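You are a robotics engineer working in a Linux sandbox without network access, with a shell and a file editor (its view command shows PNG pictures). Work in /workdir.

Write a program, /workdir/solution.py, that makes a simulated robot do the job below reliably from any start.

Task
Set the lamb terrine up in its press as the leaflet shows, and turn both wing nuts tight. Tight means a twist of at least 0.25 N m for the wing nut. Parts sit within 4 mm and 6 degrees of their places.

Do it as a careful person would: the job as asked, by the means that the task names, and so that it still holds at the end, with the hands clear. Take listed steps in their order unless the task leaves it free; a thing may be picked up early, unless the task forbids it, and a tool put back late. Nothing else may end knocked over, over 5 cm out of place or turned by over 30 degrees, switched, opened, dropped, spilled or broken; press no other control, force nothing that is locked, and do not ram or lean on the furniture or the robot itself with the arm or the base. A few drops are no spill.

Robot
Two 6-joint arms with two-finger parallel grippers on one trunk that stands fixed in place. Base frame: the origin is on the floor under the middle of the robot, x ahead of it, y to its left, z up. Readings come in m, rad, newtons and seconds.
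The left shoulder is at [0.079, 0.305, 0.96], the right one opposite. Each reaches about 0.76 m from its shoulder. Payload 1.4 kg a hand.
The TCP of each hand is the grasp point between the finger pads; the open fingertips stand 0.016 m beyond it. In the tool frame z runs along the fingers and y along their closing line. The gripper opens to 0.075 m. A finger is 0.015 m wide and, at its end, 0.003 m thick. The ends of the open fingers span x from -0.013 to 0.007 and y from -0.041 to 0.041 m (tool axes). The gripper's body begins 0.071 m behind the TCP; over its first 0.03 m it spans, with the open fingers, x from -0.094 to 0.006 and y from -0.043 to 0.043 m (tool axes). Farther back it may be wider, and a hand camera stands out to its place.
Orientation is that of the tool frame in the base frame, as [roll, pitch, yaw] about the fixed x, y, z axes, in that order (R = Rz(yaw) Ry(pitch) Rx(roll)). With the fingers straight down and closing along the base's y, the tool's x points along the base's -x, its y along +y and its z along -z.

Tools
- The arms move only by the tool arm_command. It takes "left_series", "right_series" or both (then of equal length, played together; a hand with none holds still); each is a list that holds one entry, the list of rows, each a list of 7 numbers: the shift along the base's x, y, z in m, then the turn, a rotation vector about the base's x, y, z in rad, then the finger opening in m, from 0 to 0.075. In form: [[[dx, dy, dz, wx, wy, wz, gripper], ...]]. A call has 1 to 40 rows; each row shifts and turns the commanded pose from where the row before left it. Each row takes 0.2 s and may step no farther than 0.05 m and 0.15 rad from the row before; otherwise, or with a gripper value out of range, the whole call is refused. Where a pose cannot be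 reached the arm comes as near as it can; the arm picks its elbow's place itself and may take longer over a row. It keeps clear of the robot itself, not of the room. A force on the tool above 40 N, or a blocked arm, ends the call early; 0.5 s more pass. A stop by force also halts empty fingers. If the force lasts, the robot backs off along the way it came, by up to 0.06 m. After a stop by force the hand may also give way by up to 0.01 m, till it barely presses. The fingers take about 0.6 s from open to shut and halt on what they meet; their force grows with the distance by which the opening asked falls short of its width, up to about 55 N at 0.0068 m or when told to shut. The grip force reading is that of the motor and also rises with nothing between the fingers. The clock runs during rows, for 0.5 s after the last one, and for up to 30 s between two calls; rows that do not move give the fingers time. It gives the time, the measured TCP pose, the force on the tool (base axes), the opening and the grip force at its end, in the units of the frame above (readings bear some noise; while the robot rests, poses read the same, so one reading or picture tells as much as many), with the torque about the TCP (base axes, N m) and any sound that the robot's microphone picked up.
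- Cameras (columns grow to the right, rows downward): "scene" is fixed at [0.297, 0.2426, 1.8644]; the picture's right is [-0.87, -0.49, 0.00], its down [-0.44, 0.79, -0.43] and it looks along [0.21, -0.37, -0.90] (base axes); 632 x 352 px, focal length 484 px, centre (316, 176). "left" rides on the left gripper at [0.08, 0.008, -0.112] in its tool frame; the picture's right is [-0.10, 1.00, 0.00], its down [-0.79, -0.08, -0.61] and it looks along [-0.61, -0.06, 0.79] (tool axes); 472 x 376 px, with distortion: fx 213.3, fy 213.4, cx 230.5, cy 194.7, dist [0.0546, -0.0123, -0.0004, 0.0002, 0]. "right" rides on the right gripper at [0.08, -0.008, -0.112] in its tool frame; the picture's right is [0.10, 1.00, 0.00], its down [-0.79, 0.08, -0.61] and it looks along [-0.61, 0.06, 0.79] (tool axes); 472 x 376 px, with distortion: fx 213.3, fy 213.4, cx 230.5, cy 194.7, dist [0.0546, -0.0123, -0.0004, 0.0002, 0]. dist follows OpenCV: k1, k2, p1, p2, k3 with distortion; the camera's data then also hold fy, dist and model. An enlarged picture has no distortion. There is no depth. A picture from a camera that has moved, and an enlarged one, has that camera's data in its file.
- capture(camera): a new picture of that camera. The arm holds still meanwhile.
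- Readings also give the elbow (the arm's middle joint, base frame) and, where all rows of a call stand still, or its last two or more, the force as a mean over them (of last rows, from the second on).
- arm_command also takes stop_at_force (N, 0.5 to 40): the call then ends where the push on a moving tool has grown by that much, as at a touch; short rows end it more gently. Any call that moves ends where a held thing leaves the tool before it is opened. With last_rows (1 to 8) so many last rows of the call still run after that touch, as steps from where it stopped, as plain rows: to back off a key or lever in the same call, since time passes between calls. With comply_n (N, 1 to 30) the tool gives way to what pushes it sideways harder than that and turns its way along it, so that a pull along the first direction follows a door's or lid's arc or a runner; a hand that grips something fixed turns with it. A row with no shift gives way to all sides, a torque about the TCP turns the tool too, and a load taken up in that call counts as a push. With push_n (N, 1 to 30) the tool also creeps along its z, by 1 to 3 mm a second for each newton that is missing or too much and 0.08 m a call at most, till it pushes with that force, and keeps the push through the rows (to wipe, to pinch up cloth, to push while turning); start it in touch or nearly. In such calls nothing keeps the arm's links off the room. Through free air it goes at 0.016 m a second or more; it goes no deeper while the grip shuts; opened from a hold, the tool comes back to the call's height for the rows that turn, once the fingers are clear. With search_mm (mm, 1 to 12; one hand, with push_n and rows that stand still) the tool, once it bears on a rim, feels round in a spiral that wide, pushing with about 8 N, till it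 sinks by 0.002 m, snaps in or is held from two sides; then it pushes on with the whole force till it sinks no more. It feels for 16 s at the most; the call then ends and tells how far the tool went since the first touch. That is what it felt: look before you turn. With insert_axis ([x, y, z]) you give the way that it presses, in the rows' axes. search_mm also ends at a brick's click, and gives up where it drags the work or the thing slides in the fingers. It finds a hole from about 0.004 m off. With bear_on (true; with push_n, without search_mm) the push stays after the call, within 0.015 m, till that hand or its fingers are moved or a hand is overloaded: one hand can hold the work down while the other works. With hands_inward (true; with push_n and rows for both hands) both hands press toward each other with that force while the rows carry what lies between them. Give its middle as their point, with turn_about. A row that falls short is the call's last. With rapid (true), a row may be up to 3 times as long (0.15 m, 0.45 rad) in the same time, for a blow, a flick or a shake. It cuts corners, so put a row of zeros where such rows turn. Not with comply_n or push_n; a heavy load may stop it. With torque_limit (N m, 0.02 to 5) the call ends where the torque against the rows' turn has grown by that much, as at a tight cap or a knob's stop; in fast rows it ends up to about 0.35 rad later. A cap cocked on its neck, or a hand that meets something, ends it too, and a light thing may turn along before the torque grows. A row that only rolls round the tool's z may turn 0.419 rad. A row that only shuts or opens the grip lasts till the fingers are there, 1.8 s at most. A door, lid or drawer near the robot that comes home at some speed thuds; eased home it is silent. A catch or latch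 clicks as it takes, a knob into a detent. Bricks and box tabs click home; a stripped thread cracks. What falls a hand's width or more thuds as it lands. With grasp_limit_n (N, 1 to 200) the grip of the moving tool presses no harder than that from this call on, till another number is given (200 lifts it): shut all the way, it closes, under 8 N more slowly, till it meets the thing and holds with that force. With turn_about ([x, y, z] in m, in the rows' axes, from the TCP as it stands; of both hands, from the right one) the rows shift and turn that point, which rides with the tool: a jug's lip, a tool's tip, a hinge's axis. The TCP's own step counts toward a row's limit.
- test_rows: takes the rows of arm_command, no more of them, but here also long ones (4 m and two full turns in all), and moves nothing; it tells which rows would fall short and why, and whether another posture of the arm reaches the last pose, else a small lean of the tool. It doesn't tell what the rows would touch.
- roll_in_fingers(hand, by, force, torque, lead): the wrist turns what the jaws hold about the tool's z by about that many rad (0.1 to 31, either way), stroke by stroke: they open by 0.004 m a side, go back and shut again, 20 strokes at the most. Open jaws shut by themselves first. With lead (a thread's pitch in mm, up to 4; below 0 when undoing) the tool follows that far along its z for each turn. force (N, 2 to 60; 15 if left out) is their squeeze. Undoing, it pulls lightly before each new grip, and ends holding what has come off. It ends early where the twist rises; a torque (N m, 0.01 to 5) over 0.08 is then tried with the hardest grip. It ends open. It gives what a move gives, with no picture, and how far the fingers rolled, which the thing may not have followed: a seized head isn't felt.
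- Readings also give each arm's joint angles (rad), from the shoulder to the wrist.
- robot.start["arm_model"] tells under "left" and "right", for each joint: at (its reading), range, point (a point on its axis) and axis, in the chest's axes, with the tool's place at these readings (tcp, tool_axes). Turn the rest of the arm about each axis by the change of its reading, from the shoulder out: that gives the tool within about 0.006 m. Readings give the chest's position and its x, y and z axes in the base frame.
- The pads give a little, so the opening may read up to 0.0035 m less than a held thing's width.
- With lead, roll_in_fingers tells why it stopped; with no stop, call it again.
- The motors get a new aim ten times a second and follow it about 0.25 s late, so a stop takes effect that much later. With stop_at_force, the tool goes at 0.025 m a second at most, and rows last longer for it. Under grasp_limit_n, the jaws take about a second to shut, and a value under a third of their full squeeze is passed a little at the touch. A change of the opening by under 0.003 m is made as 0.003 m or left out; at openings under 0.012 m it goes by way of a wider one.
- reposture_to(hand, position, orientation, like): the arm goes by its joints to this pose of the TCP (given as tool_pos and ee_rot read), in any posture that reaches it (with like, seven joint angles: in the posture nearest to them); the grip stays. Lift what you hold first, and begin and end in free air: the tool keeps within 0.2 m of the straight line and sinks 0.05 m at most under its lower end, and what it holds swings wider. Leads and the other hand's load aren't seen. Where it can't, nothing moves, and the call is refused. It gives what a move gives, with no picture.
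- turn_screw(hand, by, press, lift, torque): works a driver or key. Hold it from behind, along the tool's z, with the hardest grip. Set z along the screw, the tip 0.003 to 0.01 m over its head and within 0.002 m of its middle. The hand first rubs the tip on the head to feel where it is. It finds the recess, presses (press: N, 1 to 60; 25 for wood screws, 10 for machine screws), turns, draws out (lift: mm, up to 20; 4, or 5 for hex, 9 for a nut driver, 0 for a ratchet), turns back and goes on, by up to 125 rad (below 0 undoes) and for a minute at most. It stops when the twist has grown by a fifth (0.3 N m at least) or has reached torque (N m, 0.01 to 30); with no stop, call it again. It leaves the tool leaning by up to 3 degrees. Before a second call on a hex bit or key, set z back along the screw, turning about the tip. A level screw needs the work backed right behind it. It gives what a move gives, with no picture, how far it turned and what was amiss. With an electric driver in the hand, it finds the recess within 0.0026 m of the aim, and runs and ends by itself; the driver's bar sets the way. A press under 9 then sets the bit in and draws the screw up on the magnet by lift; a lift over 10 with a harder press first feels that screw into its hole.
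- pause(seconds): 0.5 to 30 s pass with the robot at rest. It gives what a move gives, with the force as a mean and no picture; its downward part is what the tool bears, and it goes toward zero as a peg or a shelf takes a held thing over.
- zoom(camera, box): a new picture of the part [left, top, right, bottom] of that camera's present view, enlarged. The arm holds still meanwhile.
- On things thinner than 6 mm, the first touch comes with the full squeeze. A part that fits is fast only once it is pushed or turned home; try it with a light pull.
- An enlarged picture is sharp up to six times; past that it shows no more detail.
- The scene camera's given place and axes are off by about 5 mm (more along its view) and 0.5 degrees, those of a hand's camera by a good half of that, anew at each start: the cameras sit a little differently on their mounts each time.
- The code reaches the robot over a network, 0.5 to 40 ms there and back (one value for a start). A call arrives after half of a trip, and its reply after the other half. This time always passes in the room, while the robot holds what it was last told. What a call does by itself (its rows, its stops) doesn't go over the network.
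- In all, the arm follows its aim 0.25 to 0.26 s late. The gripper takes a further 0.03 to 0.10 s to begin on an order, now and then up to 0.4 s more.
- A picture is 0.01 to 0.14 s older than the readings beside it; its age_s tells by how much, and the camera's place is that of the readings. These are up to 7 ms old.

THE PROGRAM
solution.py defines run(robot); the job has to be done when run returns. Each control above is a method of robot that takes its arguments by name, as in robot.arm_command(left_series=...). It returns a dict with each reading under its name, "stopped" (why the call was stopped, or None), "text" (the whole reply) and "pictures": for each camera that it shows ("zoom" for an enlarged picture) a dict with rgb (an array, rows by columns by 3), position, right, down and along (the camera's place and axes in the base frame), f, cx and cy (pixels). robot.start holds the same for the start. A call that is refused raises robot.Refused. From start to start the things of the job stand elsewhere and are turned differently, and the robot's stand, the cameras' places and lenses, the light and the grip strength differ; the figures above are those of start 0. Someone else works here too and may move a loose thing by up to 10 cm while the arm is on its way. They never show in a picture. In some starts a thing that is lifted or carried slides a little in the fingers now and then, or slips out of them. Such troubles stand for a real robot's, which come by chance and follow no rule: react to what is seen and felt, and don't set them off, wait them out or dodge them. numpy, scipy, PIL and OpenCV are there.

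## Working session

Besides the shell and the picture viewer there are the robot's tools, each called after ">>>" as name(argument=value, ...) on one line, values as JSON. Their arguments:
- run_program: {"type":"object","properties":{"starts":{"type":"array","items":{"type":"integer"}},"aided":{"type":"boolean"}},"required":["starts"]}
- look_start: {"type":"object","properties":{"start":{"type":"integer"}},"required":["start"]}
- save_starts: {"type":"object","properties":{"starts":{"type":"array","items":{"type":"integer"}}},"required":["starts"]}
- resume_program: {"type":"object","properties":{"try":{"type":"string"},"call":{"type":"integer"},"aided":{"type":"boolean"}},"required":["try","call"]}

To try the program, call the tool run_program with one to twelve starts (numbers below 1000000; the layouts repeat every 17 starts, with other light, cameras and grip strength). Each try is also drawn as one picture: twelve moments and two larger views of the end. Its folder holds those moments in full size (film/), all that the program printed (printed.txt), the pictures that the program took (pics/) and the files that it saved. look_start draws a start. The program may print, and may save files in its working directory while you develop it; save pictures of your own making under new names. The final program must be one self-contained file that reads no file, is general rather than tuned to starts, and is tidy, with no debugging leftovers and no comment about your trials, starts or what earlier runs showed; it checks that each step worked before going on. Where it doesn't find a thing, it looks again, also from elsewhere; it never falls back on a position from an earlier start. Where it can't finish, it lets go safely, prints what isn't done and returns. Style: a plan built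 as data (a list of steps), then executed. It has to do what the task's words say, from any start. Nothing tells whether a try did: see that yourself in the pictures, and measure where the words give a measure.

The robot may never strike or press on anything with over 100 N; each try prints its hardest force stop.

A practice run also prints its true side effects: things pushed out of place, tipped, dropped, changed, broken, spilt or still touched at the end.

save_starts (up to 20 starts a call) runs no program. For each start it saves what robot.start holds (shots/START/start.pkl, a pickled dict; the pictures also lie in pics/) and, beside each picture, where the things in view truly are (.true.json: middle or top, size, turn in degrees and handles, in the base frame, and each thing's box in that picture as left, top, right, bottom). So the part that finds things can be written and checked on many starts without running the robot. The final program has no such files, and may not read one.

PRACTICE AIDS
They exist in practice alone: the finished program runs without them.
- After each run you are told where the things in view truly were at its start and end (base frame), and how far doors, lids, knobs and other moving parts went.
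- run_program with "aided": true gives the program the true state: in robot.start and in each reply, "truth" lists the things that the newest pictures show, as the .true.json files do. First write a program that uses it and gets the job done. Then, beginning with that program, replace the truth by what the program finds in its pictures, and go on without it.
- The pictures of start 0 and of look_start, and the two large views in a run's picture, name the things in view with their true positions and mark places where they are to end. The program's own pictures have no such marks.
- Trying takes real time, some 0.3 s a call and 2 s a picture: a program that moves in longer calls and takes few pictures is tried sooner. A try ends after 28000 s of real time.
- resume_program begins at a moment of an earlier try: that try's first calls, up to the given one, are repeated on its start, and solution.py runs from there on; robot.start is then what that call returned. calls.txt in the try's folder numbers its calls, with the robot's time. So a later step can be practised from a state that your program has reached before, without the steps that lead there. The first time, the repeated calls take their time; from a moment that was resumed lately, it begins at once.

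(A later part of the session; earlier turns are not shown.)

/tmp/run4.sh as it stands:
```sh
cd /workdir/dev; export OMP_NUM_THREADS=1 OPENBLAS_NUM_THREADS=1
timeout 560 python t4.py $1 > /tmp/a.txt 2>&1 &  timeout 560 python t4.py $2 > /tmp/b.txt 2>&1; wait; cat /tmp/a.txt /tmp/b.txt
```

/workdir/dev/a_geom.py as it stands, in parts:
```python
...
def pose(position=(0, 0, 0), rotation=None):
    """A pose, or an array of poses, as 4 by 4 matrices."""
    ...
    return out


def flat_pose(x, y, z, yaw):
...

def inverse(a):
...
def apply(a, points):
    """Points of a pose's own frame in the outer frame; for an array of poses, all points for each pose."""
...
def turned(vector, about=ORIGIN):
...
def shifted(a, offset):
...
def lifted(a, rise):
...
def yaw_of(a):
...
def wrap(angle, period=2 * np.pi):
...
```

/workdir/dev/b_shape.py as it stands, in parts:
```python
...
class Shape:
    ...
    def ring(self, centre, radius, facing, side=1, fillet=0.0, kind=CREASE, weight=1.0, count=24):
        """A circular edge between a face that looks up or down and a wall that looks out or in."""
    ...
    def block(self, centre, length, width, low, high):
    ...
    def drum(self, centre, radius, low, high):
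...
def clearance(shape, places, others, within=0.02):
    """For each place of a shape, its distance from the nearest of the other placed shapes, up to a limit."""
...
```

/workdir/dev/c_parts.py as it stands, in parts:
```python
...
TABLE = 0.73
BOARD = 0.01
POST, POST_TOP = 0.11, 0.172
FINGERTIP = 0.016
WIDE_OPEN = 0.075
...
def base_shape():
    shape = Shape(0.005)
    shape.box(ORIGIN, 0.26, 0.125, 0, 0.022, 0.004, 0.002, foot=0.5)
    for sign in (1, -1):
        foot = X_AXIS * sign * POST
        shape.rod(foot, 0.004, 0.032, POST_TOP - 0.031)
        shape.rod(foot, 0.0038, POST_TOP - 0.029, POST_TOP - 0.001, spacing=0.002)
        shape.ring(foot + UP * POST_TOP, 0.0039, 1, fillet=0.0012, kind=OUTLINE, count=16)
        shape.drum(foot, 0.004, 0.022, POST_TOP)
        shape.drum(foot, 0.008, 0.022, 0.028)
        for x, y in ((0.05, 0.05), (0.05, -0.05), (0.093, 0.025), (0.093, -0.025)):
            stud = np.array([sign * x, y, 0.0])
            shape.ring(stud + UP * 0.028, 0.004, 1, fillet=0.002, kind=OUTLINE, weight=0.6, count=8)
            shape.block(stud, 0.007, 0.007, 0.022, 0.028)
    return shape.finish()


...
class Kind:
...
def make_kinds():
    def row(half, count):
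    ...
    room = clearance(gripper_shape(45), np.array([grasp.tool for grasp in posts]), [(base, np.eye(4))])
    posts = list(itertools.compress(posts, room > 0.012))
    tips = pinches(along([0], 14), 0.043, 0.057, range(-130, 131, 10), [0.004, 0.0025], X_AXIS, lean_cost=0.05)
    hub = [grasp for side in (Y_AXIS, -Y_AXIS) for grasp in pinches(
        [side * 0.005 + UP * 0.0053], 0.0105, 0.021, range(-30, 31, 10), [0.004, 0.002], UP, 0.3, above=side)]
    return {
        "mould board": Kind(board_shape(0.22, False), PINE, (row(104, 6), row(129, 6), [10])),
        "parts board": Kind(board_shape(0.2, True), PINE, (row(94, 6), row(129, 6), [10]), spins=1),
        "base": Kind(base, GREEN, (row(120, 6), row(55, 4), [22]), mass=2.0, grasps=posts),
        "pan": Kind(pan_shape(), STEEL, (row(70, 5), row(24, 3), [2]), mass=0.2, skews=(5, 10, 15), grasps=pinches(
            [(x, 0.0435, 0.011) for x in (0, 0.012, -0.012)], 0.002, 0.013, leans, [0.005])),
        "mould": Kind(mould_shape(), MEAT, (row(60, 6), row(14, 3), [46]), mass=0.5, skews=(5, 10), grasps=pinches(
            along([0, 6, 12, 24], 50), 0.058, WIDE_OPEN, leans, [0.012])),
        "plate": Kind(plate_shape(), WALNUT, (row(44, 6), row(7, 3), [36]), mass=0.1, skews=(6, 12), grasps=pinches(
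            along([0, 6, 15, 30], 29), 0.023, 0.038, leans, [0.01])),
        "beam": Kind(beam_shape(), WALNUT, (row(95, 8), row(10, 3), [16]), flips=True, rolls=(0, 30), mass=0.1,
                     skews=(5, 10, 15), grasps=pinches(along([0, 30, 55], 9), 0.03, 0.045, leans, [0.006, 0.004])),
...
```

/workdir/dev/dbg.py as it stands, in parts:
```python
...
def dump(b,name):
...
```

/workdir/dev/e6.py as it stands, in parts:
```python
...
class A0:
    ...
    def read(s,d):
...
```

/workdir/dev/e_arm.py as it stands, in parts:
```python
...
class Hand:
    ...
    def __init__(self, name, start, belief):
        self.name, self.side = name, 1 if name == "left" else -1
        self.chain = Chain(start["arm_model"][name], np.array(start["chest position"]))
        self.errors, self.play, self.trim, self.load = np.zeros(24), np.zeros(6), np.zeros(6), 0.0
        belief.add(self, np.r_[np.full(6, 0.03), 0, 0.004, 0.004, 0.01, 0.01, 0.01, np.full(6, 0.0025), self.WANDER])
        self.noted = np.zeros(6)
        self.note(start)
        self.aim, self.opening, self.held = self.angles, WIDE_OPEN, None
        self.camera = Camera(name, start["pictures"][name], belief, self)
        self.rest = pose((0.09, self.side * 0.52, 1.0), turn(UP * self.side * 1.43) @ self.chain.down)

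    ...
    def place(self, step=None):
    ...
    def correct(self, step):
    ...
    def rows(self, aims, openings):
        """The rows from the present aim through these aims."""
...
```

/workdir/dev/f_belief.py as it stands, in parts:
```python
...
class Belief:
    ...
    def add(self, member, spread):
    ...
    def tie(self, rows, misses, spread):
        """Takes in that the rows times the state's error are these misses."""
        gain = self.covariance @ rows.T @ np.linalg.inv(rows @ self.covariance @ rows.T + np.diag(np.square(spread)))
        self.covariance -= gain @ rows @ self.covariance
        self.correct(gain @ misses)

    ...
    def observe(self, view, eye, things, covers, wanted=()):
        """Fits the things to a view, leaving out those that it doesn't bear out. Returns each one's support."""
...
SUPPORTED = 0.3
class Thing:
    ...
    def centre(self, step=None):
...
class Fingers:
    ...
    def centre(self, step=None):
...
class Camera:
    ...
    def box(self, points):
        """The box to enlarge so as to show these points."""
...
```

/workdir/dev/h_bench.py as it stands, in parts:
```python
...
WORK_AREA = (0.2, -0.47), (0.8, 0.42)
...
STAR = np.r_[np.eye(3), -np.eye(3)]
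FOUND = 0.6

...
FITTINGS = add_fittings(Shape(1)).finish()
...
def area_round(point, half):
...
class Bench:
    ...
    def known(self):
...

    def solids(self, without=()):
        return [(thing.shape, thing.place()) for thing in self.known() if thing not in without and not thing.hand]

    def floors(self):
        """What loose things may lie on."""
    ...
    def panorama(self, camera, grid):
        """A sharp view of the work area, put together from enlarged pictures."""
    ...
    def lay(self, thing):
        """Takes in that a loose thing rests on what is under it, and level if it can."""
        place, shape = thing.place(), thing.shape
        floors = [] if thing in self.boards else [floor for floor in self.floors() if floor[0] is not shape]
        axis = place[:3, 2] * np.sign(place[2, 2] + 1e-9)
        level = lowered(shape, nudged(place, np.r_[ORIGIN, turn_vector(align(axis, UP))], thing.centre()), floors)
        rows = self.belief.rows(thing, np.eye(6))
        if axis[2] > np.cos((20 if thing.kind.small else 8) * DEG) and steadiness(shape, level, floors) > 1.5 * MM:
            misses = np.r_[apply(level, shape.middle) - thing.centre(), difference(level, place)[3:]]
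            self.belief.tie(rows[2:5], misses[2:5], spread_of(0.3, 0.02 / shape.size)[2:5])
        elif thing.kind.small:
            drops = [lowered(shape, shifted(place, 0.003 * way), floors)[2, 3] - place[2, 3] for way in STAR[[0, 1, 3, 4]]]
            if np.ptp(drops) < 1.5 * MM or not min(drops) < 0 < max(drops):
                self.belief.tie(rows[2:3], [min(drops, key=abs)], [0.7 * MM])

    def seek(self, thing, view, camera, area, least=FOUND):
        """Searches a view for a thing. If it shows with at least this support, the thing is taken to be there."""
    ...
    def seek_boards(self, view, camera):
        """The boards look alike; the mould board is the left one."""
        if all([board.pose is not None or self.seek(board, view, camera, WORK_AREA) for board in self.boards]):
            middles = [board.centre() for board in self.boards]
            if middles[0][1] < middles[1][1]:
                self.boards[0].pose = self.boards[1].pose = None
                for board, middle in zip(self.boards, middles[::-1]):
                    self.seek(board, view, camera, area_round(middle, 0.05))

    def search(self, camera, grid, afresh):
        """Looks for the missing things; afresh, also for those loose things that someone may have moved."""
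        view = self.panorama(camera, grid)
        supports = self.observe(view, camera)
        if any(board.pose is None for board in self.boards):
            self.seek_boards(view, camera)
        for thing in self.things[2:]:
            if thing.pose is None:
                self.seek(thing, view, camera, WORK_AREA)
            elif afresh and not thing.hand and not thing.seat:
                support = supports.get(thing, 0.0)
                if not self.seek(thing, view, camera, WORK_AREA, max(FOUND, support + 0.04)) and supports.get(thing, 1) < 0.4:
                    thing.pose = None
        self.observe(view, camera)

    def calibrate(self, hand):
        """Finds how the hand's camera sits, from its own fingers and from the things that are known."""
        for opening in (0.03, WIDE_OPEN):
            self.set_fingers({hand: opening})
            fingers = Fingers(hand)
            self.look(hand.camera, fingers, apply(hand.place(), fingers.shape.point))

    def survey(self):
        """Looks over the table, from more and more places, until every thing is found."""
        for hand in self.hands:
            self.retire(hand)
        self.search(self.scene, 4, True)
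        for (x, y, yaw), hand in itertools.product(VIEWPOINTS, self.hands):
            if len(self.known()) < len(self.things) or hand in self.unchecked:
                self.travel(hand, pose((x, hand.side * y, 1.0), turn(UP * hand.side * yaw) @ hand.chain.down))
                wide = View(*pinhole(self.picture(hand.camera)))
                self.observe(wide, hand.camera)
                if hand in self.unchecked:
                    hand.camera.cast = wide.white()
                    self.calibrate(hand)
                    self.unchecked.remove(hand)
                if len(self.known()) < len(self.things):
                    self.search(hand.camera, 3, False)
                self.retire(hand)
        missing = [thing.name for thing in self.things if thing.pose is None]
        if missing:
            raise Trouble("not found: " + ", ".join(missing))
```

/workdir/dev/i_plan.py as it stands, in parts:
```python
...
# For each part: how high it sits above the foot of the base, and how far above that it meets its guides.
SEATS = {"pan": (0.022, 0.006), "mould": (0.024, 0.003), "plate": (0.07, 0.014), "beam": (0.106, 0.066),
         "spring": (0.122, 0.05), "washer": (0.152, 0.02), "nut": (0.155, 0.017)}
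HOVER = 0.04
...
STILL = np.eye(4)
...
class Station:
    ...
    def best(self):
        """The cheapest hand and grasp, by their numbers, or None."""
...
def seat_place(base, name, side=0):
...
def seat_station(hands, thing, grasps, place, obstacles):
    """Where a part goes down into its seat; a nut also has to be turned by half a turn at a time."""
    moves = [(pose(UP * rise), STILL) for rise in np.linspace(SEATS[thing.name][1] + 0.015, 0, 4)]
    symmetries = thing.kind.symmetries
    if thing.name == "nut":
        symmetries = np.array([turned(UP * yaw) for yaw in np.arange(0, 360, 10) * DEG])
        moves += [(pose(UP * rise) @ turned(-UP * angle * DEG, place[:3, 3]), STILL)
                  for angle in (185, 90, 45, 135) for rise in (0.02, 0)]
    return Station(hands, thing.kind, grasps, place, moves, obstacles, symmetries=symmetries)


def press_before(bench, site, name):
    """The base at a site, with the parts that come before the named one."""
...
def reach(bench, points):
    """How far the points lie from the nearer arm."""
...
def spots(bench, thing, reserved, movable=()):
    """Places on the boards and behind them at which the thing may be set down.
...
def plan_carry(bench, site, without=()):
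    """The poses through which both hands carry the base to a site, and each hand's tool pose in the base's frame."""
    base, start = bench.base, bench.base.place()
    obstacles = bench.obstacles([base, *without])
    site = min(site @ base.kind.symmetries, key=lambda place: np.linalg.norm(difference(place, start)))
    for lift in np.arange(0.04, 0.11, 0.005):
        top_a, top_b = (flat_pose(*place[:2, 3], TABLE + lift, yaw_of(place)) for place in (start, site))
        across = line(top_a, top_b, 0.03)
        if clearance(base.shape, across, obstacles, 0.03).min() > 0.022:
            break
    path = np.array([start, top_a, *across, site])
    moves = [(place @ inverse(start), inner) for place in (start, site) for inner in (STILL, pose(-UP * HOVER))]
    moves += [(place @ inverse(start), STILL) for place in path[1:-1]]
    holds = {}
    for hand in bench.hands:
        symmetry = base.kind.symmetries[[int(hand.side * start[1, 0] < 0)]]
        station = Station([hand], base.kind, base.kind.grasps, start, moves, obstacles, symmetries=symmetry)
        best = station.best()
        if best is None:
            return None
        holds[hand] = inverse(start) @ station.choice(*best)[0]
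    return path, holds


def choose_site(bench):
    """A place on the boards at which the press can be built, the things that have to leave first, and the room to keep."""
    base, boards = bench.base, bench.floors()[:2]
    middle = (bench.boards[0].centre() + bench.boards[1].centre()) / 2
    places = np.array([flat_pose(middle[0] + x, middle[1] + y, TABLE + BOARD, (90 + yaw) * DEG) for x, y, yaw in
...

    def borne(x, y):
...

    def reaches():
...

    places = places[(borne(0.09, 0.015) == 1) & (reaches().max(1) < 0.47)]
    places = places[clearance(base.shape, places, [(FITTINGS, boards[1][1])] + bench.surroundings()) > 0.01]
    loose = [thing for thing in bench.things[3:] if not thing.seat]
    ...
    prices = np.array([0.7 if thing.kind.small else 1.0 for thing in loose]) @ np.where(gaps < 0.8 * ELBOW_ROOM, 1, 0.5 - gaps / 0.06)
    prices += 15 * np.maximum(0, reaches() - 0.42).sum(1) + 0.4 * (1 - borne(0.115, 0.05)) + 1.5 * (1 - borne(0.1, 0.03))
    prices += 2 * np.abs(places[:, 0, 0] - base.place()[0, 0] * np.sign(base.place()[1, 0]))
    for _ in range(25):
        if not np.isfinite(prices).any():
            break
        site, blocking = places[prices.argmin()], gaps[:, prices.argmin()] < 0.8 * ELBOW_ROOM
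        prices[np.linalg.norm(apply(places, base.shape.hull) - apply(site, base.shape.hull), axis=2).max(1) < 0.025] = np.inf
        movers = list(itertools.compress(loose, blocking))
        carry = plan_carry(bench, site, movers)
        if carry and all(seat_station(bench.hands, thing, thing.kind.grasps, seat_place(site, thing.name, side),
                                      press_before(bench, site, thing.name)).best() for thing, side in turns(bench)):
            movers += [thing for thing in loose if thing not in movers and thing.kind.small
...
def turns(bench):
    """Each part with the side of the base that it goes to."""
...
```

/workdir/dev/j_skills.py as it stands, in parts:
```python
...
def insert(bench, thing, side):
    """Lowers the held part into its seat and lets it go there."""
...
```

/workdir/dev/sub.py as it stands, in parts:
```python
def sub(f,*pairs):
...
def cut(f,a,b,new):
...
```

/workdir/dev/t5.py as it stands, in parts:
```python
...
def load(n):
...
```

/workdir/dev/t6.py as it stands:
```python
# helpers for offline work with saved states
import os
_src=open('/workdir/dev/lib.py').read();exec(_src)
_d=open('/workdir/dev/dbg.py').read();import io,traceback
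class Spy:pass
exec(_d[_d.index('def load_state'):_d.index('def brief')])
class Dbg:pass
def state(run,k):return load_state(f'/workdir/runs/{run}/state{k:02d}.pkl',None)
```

```bash
cd /workdir/dev
cat sub.py; cat > /tmp/ed.py <<'E'
import sys;sys.path.insert(0,'/workdir/dev')
from sub import *
sub('c_parts.py',
'''    shape.box(ORIGIN, 0.26, 0.125, 0, 0.022, 0.004, 0.002, foot=0.5)
''','''    shape.box(ORIGIN, 0.26, 0.125, 0.003, 0.025, 0.003, 0.0018, foot=0.4)
    for foot in FEET:
        shape.block(foot, 0.008, 0.008, 0, 0.003)
''',
'shape.rod(foot, 0.004, 0.032,','shape.rod(foot, 0.004, 0.034,',
'shape.drum(foot, 0.004, 0.022, POST_TOP)','shape.drum(foot, 0.004, 0.025, POST_TOP)',
'shape.drum(foot, 0.008, 0.022, 0.028)','shape.drum(foot, 0.0075, 0.025, 0.0305)',
'((0.05, 0.05), (0.05, -0.05), (0.093, 0.025), (0.093, -0.025))','((0.05, 0.0495), (0.05, -0.0495), (0.0925, 0.025), (0.0925, -0.025))',
'''            shape.ring(stud + UP * 0.028, 0.004, 1, fillet=0.002, kind=OUTLINE, weight=0.6, count=8)
            shape.block(stud, 0.007, 0.007, 0.022, 0.028)''',
'''            shape.rod(stud, 0.0035, 0.025, 0.029, spacing=0.002)
            shape.ring(stud + UP * 0.025, 0.0035, -1, kind=OUTLINE, weight=0.6, count=8)
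            shape.block(stud, 0.006, 0.006, 0.025, 0.031)''',
'FINGERTIP = 0.016','FEET = np.array([(x, y, 0) for y in (0.047, -0.047) for x in (0.112, -0.112)])\nFINGERTIP = 0.016',
'(row(120, 6), row(55, 4), [22]), mass=2.0','(row(120, 6), row(55, 4), [25]), mass=2.15')
sub('e_arm.py',
'''        belief.add(self, np.r_[np.full(6, 0.03), 0, 0.004, 0.004, 0.01, 0.01, 0.01, np.full(6, 0.0025), self.WANDER])''',
'''        self.errors[6:12] = np.array([0, 0.5, 0.3, 7, 4, 0]) * 1e-3
        belief.add(self, np.r_[np.array([30, 25, 20, 45, 30, 30, 0, 1.2, 1.2, 3.5, 5, 3, *[2.5] * 6]) * 1e-3, self.WANDER])''')
sub('f_belief.py',
'''        """Takes in that the rows times the state's error are these misses."""
        gain = self.covariance @ rows.T @ np.linalg.inv(rows @ self.covariance @ rows.T + np.diag(np.square(spread)))
        self.covariance -= gain @ rows @ self.covariance
        self.correct(gain @ misses)''',
'''        """Takes in that the rows times the state's error are these misses, unless that is too unlikely."""
        weights = np.linalg.inv(rows @ self.covariance @ rows.T + np.diag(np.square(spread)))
        if misses @ weights @ misses < 20:
            gain = self.covariance @ rows.T @ weights
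            self.covariance -= gain @ rows @ self.covariance
            self.correct(gain @ misses)''')
sub('h_bench.py',
'[min(drops, key=abs)], [0.7 * MM]','np.array([min(drops, key=abs)]), [0.7 * MM]',
'self.seek(board, view, camera, area_round(middle, 0.05))','self.seek(board, view, camera, area_round(middle, 0.05), SEEN)',
'FOUND = 0.6','FOUND, SEEN = 0.6, 0.45')
cut('h_bench.py','    def search(self','    def calibrate','''    def search(self, camera, grid):
        """Looks for the missing things, and for those that the picture doesn't bear out."""
        view = self.panorama(camera, grid)
        supports = self.observe(view, camera)
        if any(board.pose is None for board in self.boards):
            self.seek_boards(view, camera)
        for thing in self.things[2:]:
            support = supports.get(thing, 1.0)
            if thing.pose is None:
                self.seek(thing, view, camera, WORK_AREA)
            elif support < FOUND and not thing.hand and not thing.seat and not (thing is self.base and self.seated()):
                if not self.seek(thing, view, camera, WORK_AREA, max(FOUND, support + 0.08)) and support < SUPPORTED:
                    thing.pose = None
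        self.observe(view, camera)

''')
sub('h_bench.py','self.search(self.scene, 4, True)','self.search(self.scene, 4)',
'''                if len(self.known()) < len(self.things):
                    self.search(hand.camera, 3, False)
''','''                self.search(hand.camera, 3)
''','''    def solids(self''','''    def seated(self):
        return [thing for thing in self.things if thing.seat]

    def solids(self''')
sub('i_plan.py','''SEATS = {"pan": (0.022, 0.006), "mould": (0.024, 0.003), "plate": (0.07, 0.014), "beam": (0.106, 0.066),
         "spring": (0.122, 0.05), "washer": (0.152, 0.02), "nut": (0.155, 0.017)}''',
'''SEATS = {"pan": (0.025, 0.006), "mould": (0.027, 0.003), "plate": (0.073, 0.014), "beam": (0.109, 0.063),
         "spring": (0.125, 0.047), "washer": (0.155, 0.017), "nut": (0.158, 0.014)}''',
'''    moves = [(pose(UP * rise), STILL) for rise in np.linspace(SEATS[thing.name][1] + 0.015, 0, 4)]
''','''    up = place[:3, 2]
    moves = [(pose(up * rise), STILL) for rise in np.linspace(SEATS[thing.name][1] + 0.015, 0, 4)]
''','''(pose(UP * rise) @ turned(-UP * angle * DEG, place[:3, 3]), STILL)
                  for angle in (185, 90, 45, 135) for rise in (0.02, 0)]''','''(pose(up * rise) @ turned(-up * angle * DEG, place[:3, 3]), STILL)
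                  for angle in (185, 90, 45, 135) for rise in (0.017, 0)]''',
'''    for lift in np.arange(0.04, 0.11, 0.005):''','''    for lift in np.arange(0.05, 0.125, 0.005):''',
'''clearance(base.shape, across, obstacles, 0.03).min() > 0.022''','''clearance(base.shape, across, obstacles, 0.04).min() > 0.032''')
cut('i_plan.py','def choose_site','    places = places[clearance(base.shape, places, [(FITTINGS','''def footing(bench, places):
    """For places of the base, how far each foot and each post stands inside the edge of a board."""
    points = apply(places, np.r_[FEET, [(POST, 0, 0), (-POST, 0, 0)]])
    return np.max([(board.shape.high - np.abs(apply(inverse(board.place()), points)))[..., :2].min(-1)
                   for board in bench.boards], axis=0)


def within_reach(bench, site):
    """Whether every part can be put into the press at this site."""
    return all(seat_station(bench.hands, thing, thing.kind.grasps, seat_place(site, thing.name, side),
                            press_before(bench, site, thing.name)).best() for thing, side in turns(bench))


def choose_site(bench):
    """A place on the boards at which the press can be built, and the things that have to leave first, with their spots."""
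    base, boards = bench.base, bench.floors()[:2]
    middle, heading = (bench.boards[0].centre() + bench.boards[1].centre()) / 2, wrap(yaw_of(boards[0][1]), np.pi)
    places = np.array([flat_pose(middle[0] + x, middle[1] + y, TABLE + BOARD, heading + (90 + yaw) * DEG) for x, y, yaw in
                       itertools.product(np.arange(-0.1, 0.08, 0.005), np.arange(-0.18, 0.2, 0.008), (0, -4, 4))])

    def reaches():
        return reach(bench, apply(places, [(x, 0, 0) for x in (POST, -POST, 0)]))

    feet = footing(bench, places)
    places = places[(feet[:, 2:].min(1) > 0.012) & (reaches().max(1) < 0.48)
                    & (footing(bench, shifted(places, -0.016 * X_AXIS))[:, 4:].min(1) > 0.012)]
''')
cut('i_plan.py','    prices += 15 * np.maximum','    for _ in range(25)','''    # With its front feet off the board the base still stands, but it leans; with only one of them off it rocks.
    feet = footing(bench, places)
    prices += np.select([feet[:, :2].min(1) > 0.012, feet[:, :2].max(1) < -0.01], [0, 1.5], 2.5) + 25 * np.ptp(feet[:, :2], axis=1)
    prices += 15 * np.maximum(0, reaches() - 0.42).sum(1) + 50 * np.maximum(0, 0.022 - feet.min(1).clip(0.012))
''')
sub('i_plan.py','''        if carry and all(seat_station(bench.hands, thing, thing.kind.grasps, seat_place(site, thing.name, side),
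                                      press_before(bench, site, thing.name)).best() for thing, side in turns(bench)):''',
'''        if carry and within_reach(bench, shifted(site, 0.006 * X_AXIS)):''',
'.max(1) < 0.025] = np.inf','.max(1) < 0.014] = np.inf')
E
python /tmp/ed.py; python - <<'E'
exec(open('/workdir/dev/t6.py').read())
import json
# refresh the offline layouts from the truth where the survey estimate was poor
D=pickle.load(open('/workdir/lay/5.pkl','rb'));T=D['things'];a,b=T[0][1],T[1][1]
T[0]=(T[0][0],flat_pose(.365,.125,.73,0));T[1]=(T[1][0],flat_pose(.365,-.175,.73,0));pickle.dump(D,open('/workdir/lay/5.pkl','wb'))
E
bash /tmp/run4.sh 0,6,9,11,5,4,3,1 12,14,15,7,16,2,8,10,13 | cut -c1-330
```

```text
def sub(f,*pairs):
    f='/workdir/dev/'+f;s=open(f).read()
    for a,b in zip(pairs[::2],pairs[1::2]):
        assert s.count(a)==1,(f,a,s.count(a));s=s.replace(a,b)
    open(f,'w').write(s)
def cut(f,a,b,new):
    f='/workdir/dev/'+f;s=open(f).read();i=s.index(a);j=s.index(b,i+1) if b else len(s);open(f,'w').write(s[:i]+new+s[j:])
0: site 0.435 0.015 0 (10s) | park mould R30>30 | park plate R30>30 | park nut R3>0 | carry 80 [80, 75] | pan L20>20 | mould R10>10 | plate R30>30 | beam R21>20 | spring R40>40 | spring R10>10 | washer R39>40 | washer R10>10 | nut R9>beam L10>10 | nut R0>lie R40>up R10>10 32s
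6: !!!! there is no site for the base within reach 1s
9: site 0.436 0.177 -1 (7s) | park mould L10>10 | park plate L30>30 | carry 120 [75, 80] | pan L10>10 | mould L10>10 | plate L30>30 | beam R11>up L20>20 | spring R47>beam L10>10 | spring R30>30 | washer L42>40 | washer R30>30 | nut R9>beam L10>10 | nut R7>lie R10>beam L10>10 45s
11: !!!! there is no site for the base within reach 11s
5: !!!! there is no site for the base within reach 58s
4: !!!! there is no site for the base within reach 25s
3: site 0.356 0.174 -1 (8s) | park mould L20>20 | park pan L20>20 | park plate R20>20 | carry 120 [50, 55] | pan L20>20 | mould L10>10 | plate R30>30 | beam L20>20 | spring L0>0 | spring L10>10 | washer L30>30 | washer R10>10 | nut L11>10 | nut L21>beam L10>10 16s
1: site 0.370 0.078 1 (10s) | park mould R20>20 | park pan L10>10 | park plate R10>10 | carry 80 [70, 55] | pan L0>0 | mould R10>10 | plate R20>20 | beam R20>20 | spring L40>40 | spring R20>20 | washer R40>40 | washer R0>0 | nut R9>beam L10>10 | nut R10>beam R10>10 23s
12: site 0.415 0.176 -1 (7s) | park pan R30>30 | park plate L0>0 | carry 120 [50, 60] | pan R30>30 | mould L0>0 | plate L0>0 | beam L21>20 | spring L10>10 | spring L20>20 | washer L30>30 | washer R20>20 | nut L20>beam L10>10 | nut R10>beam L10>10 25s
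14: site 0.439 0.183 -1 (14s) | park nut L32>52 | park mould L30>30 | park pan L0>0 | park plate R40>40 | carry 120 [60, 80] | pan L0>0 | mould L10>10 | plate R40>40 | beam R0>up L20>20 | spring R44>up L10>10 | spring L30>30 | washer L40>40 | washer R29>30 | nut R49>up L10>10 | nut R10>up L10>10 27s
15: site 0.436 0.020 6 (11s) | park nut R21>54 | park mould R20>20 | park plate R40>40 | carry 75 [75, 65] | pan L35>40 | mould R10>10 | plate R30>30 | beam R10>10 | spring R40>40 | spring R30>30 | washer R40>40 | washer R3>0 | nut R31>beam L20>20 | nut R10>10 20s
7: site 0.420 0.172 1 (11s) | park mould L20>20 | park pan L0>0 | park plate R40>40 | carry 120 [65, 75] | pan L0>0 | mould L20>20 | plate R40>40 | beam R10>up L30>30 | spring L40>40 | spring L30>30 | washer L50>50 | washer R30>30 | nut R42>up L20>20 | nut R22>beam L10>10 33s
16: !!!! there is no site for the base within reach 22s
2: site 0.374 0.123 -0 (18s) | park mould L0>5 | park nut R4>20 | park nut R51>32 | park pan L20>20 | park plate L10>10 | park spring L47>0 | carry 95 [60, 50] | pan R20>20 | mould L11>10 | plate L0>0 | beam R20>20 | spring L33>30 | spring L10>10 | washer L40>40 | washer R10>10 | nut R0>beam L10>10 | nut L10>10 27s
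8: site 0.430 0.171 -5 (8s) | park pan L30>31 | park plate R20>20 | carry 120 [60, 70] | pan L30>30 | mould L0>0 | plate L30>30 | beam L40>40 | spring L7>70 | spring R39>30 | washer L39>40 | washer R31>30 | nut R10>beam L10>10 | nut L16>beam L10>10 28s
10: site 0.371 0.129 -0 (16s) | park pan R30>30 | park mould L0>0 | park plate L30>30 | park nut L19>10 | carry 120 [60, 65] | pan R30>30 | mould L0>0 | plate L30>30 | beam R20>20 | spring R16>80 | spring R20>20 | washer L40>40 | washer R10>10 | nut R10>beam L10>10 | nut R37>up R10>10 28s
13: site 0.372 0.185 0 (12s) | park nut R0>0 | park pan L10>10 | park mould L0>0 | park plate R20>20 | carry 120 [55, 75] | pan L10>10 | mould L0>0 | plate R30>30 | beam L40>40 | spring L10>10 | spring R37>40 | washer L30>30 | washer R10>10 | nut R8>beam L10>10 | nut R40>up L10>10 26s
```

```bash
cd /workdir/dev; cat > /tmp/ed.py <<'E'
import sys;sys.path.insert(0,'/workdir/dev')
from sub import *
sub('i_plan.py','''        if clearance(base.shape, across, obstacles, 0.04).min() > 0.032:
            break
''','''        if clearance(base.shape, lifted(across, -0.024), obstacles).min() > 0.008:
            break
    else:
        return None
''')
s=open('t4.py').read()
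if 'VERB' not in s:
    s=s.replace("ims=[]\n","""ims=[]
if os.environ.get('VERB'):
    def tr(n,fmt):
        f=globals()[n]
        def g(*a,**k):
            r=f(*a,**k);print('   ',n,fmt(a,r),flush=True);return r
        globals()[n]=g
    tr('plan_carry',lambda a,r:(a[1][:2,3],[t.name for t in a[2]] if len(a)>2 else '',r and round(r[0][1][2,3]-TABLE,3)))
    tr('within_reach',lambda a,r:r)
    tr('plan_parking',lambda a,r:([t.name for t in a[2]],len(a[4]) if len(a)>4 else 0,r is not None))
""",1)
    open('t4.py','w').write(s)
E
python /tmp/ed.py; VERB=1 bash /tmp/run4.sh 6,11,16 5,4 | cut -c1-300 | uniq -c | awk 'NR<=150' > /tmp/o.txt; wc -l /tmp/o.txt; grep -v "plan_parking.*, [1-9]," /tmp/o.txt | head -90
```

```text
150 /tmp/o.txt
      1     plan_carry (array([0.447, 0.133]), ['mould', 'plate'], np.float64(0.065))
      1     within_reach False
      1     plan_carry (array([0.452, 0.133]), ['mould', 'plate'], np.float64(0.065))
      1     within_reach False
      1 6: !!!! there is no site for the base within reach 1s
      1     plan_carry (array([0.461, 0.173]), ['mould', 'pan', 'plate'], np.float64(0.065))
      1     within_reach False
      1     plan_carry (array([0.466, 0.181]), ['mould', 'pan', 'plate'], np.float64(0.065))
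      1     within_reach False
      1     plan_carry (array([0.466, 0.173]), ['mould', 'pan', 'plate'], np.float64(0.065))
      1     within_reach False
      1     plan_carry (array([0.426, 0.181]), ['mould', 'plate'], np.float64(0.065))
      1     within_reach True
      1     plan_carry (array([0.426, 0.165]), ['mould', 'plate'], np.float64(0.065))
      1     within_reach True
      1     plan_carry (array([0.476, 0.181]), ['mould', 'pan', 'plate'], np.float64(0.065))
      1     within_reach False
      1     plan_carry (array([0.481, 0.173]), ['mould', 'pan', 'plate'], np.float64(0.065))
      1     within_reach False
      1     plan_carry (array([0.441, 0.181]), ['mould', 'plate'], np.float64(0.065))
      1     within_reach False
      1     plan_carry (array([0.441, 0.165]), ['mould', 'plate'], np.float64(0.065))
      1     within_reach False
      1     plan_carry (array([0.431, 0.181]), ['mould', 'plate'], np.float64(0.065))
      1     within_reach True
      1     plan_carry (array([0.431, 0.181]), ['mould', 'plate'], np.float64(0.065))
      1     within_reach False
      1     plan_carry (array([0.431, 0.165]), ['mould', 'plate'], np.float64(0.065))
      1     within_reach False
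      1     plan_carry (array([0.451, 0.181]), ['mould', 'pan', 'plate'], np.float64(0.065))
      1     within_reach False
      1     plan_carry (array([0.451, 0.165]), ['mould', 'pan', 'plate'], np.float64(0.065))
      1     within_reach False
      1     plan_carry (array([0.446, 0.181]), ['mould', 'pan', 'plate'], np.float64(0.065))
      1     within_reach False
      1     plan_carry (array([0.481, 0.189]), ['mould', 'pan', 'plate'], np.float64(0.065))
      1     within_reach False
      1 11: !!!! there is no site for the base within reach 11s
      1     plan_carry (array([0.41 , 0.223]), ['mould', 'pan', 'plate'], np.float64(0.07))
      1     within_reach True
      1     plan_carry (array([0.425, 0.223]), ['mould', 'pan', 'plate'], np.float64(0.07))
      1     within_reach True
      1     plan_carry (array([0.43 , 0.223]), ['mould', 'pan', 'plate'], np.float64(0.07))
      1     within_reach True
      1     plan_carry (array([0.415, 0.223]), ['mould', 'pan', 'plate'], np.float64(0.07))
      1     within_reach True
      1     plan_carry (array([0.44 , 0.223]), ['mould', 'pan', 'plate'], np.float64(0.07))
      1     within_reach True
      1     plan_carry (array([0.395, 0.223]), ['mould', 'pan', 'plate'], np.float64(0.075))
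      1     within_reach True
      1     plan_carry (array([0.445, 0.223]), ['mould', 'pan', 'plate'], np.float64(0.07))
      1     within_reach True
      1     plan_carry (array([0.405, 0.223]), ['mould', 'pan', 'plate'], np.float64(0.075))
      1     within_reach True
      1     plan_carry (array([0.42 , 0.223]), ['mould', 'pan', 'plate'], np.float64(0.07))
      1     within_reach True
      1     plan_carry (array([0.4  , 0.223]), ['mould', 'pan', 'plate'], np.float64(0.075))
      1     within_reach True
      1     plan_carry (array([0.455, 0.223]), ['pan', 'plate', 'spring'], np.float64(0.07))
      1     within_reach True
      1     plan_carry (array([0.39 , 0.223]), ['mould', 'pan', 'plate'], np.float64(0.075))
      1     within_reach True
      1     plan_carry (array([0.435, 0.231]), ['mould', 'pan', 'plate'], np.float64(0.07))
      1     within_reach True
      1     plan_carry (array([0.37 , 0.223]), ['mould', 'pan', 'plate', 'beam'], np.float64(0.075))
      1     within_reach True
      1     plan_carry (array([0.375, 0.223]), ['mould', 'pan', 'plate', 'beam'], np.float64(0.075))
      1     within_reach True
      1     plan_carry (array([0.375, 0.223]), ['mould', 'pan', 'plate', 'beam'], np.float64(0.075))
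      1     within_reach True
      1     plan_carry (array([0.45 , 0.231]), ['mould', 'pan', 'plate', 'spring'], np.float64(0.07))
      1     within_reach True
      1     plan_carry (array([0.33 , 0.215]), ['mould', 'plate', 'beam'], np.float64(0.075))
      1     within_reach True
      1     plan_carry (array([0.33 , 0.231]), ['mould', 'plate', 'beam'], np.float64(0.075))
      1     within_reach True
      1     plan_carry (array([0.375, 0.151]), ['mould', 'pan', 'plate', 'beam', 'nut'], np.float64(0.075))
      1     within_reach True
      1     plan_carry (array([0.345, 0.215]), ['mould', 'plate', 'beam'], np.float64(0.075))
      1     within_reach True
      1     plan_carry (array([0.345, 0.231]), ['mould', 'plate', 'beam'], np.float64(0.075))
      1     within_reach True
      1     plan_carry (array([0.34 , 0.215]), ['mould', 'plate', 'beam'], np.float64(0.075))
      1     within_reach True
      1     plan_carry (array([0.34 , 0.231]), ['mould', 'plate', 'beam'], np.float64(0.075))
      1     within_reach True
      1     plan_carry (array([0.45 , 0.151]), ['pan', 'plate', 'spring', 'nut'], np.float64(0.055))
      1     within_reach False
      1 16: !!!! there is no site for the base within reach 21s
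      1     plan_carry (array([0.4  , 0.123]), ['pan', 'plate'], np.float64(0.075))
```

```bash
cd /workdir; wc -l dev/*.py
```

```text
   117 dev/a_geom.py
   160 dev/b_shape.py
     5 dev/build.py
   239 dev/c_parts.py
    51 dev/cal1.py
    38 dev/cal2.py
    14 dev/cal3.py
    31 dev/cal4.py
    14 dev/cal5.py
   242 dev/d_view.py
    87 dev/dbg.py
    38 dev/dims.py
    21 dev/e1.py
    31 dev/e2.py
    29 dev/e3.py
    28 dev/e4.py
    33 dev/e5.py
    27 dev/e6.py
   192 dev/e_arm.py
   199 dev/f_belief.py
   103 dev/g_find.py
   295 dev/h_bench.py
   325 dev/i_plan.py
   311 dev/j_skills.py
    30 dev/kin.py
    14 dev/lib.py
    20 dev/m1.py
    26 dev/m2.py
    11 dev/m3.py
    24 dev/m4.py
    13 dev/mont.py
    23 dev/ov0.py
     6 dev/r1.py
    13 dev/r2.py
    29 dev/r3.py
    17 dev/r4.py
     7 dev/sub.py
    18 dev/t1.py
    11 dev/t2.py
    11 dev/t3.py
    44 dev/t4.py
     6 dev/t5.py
     8 dev/t6.py
    21 dev/x0.py
    31 dev/x1.py
  3013 total
```

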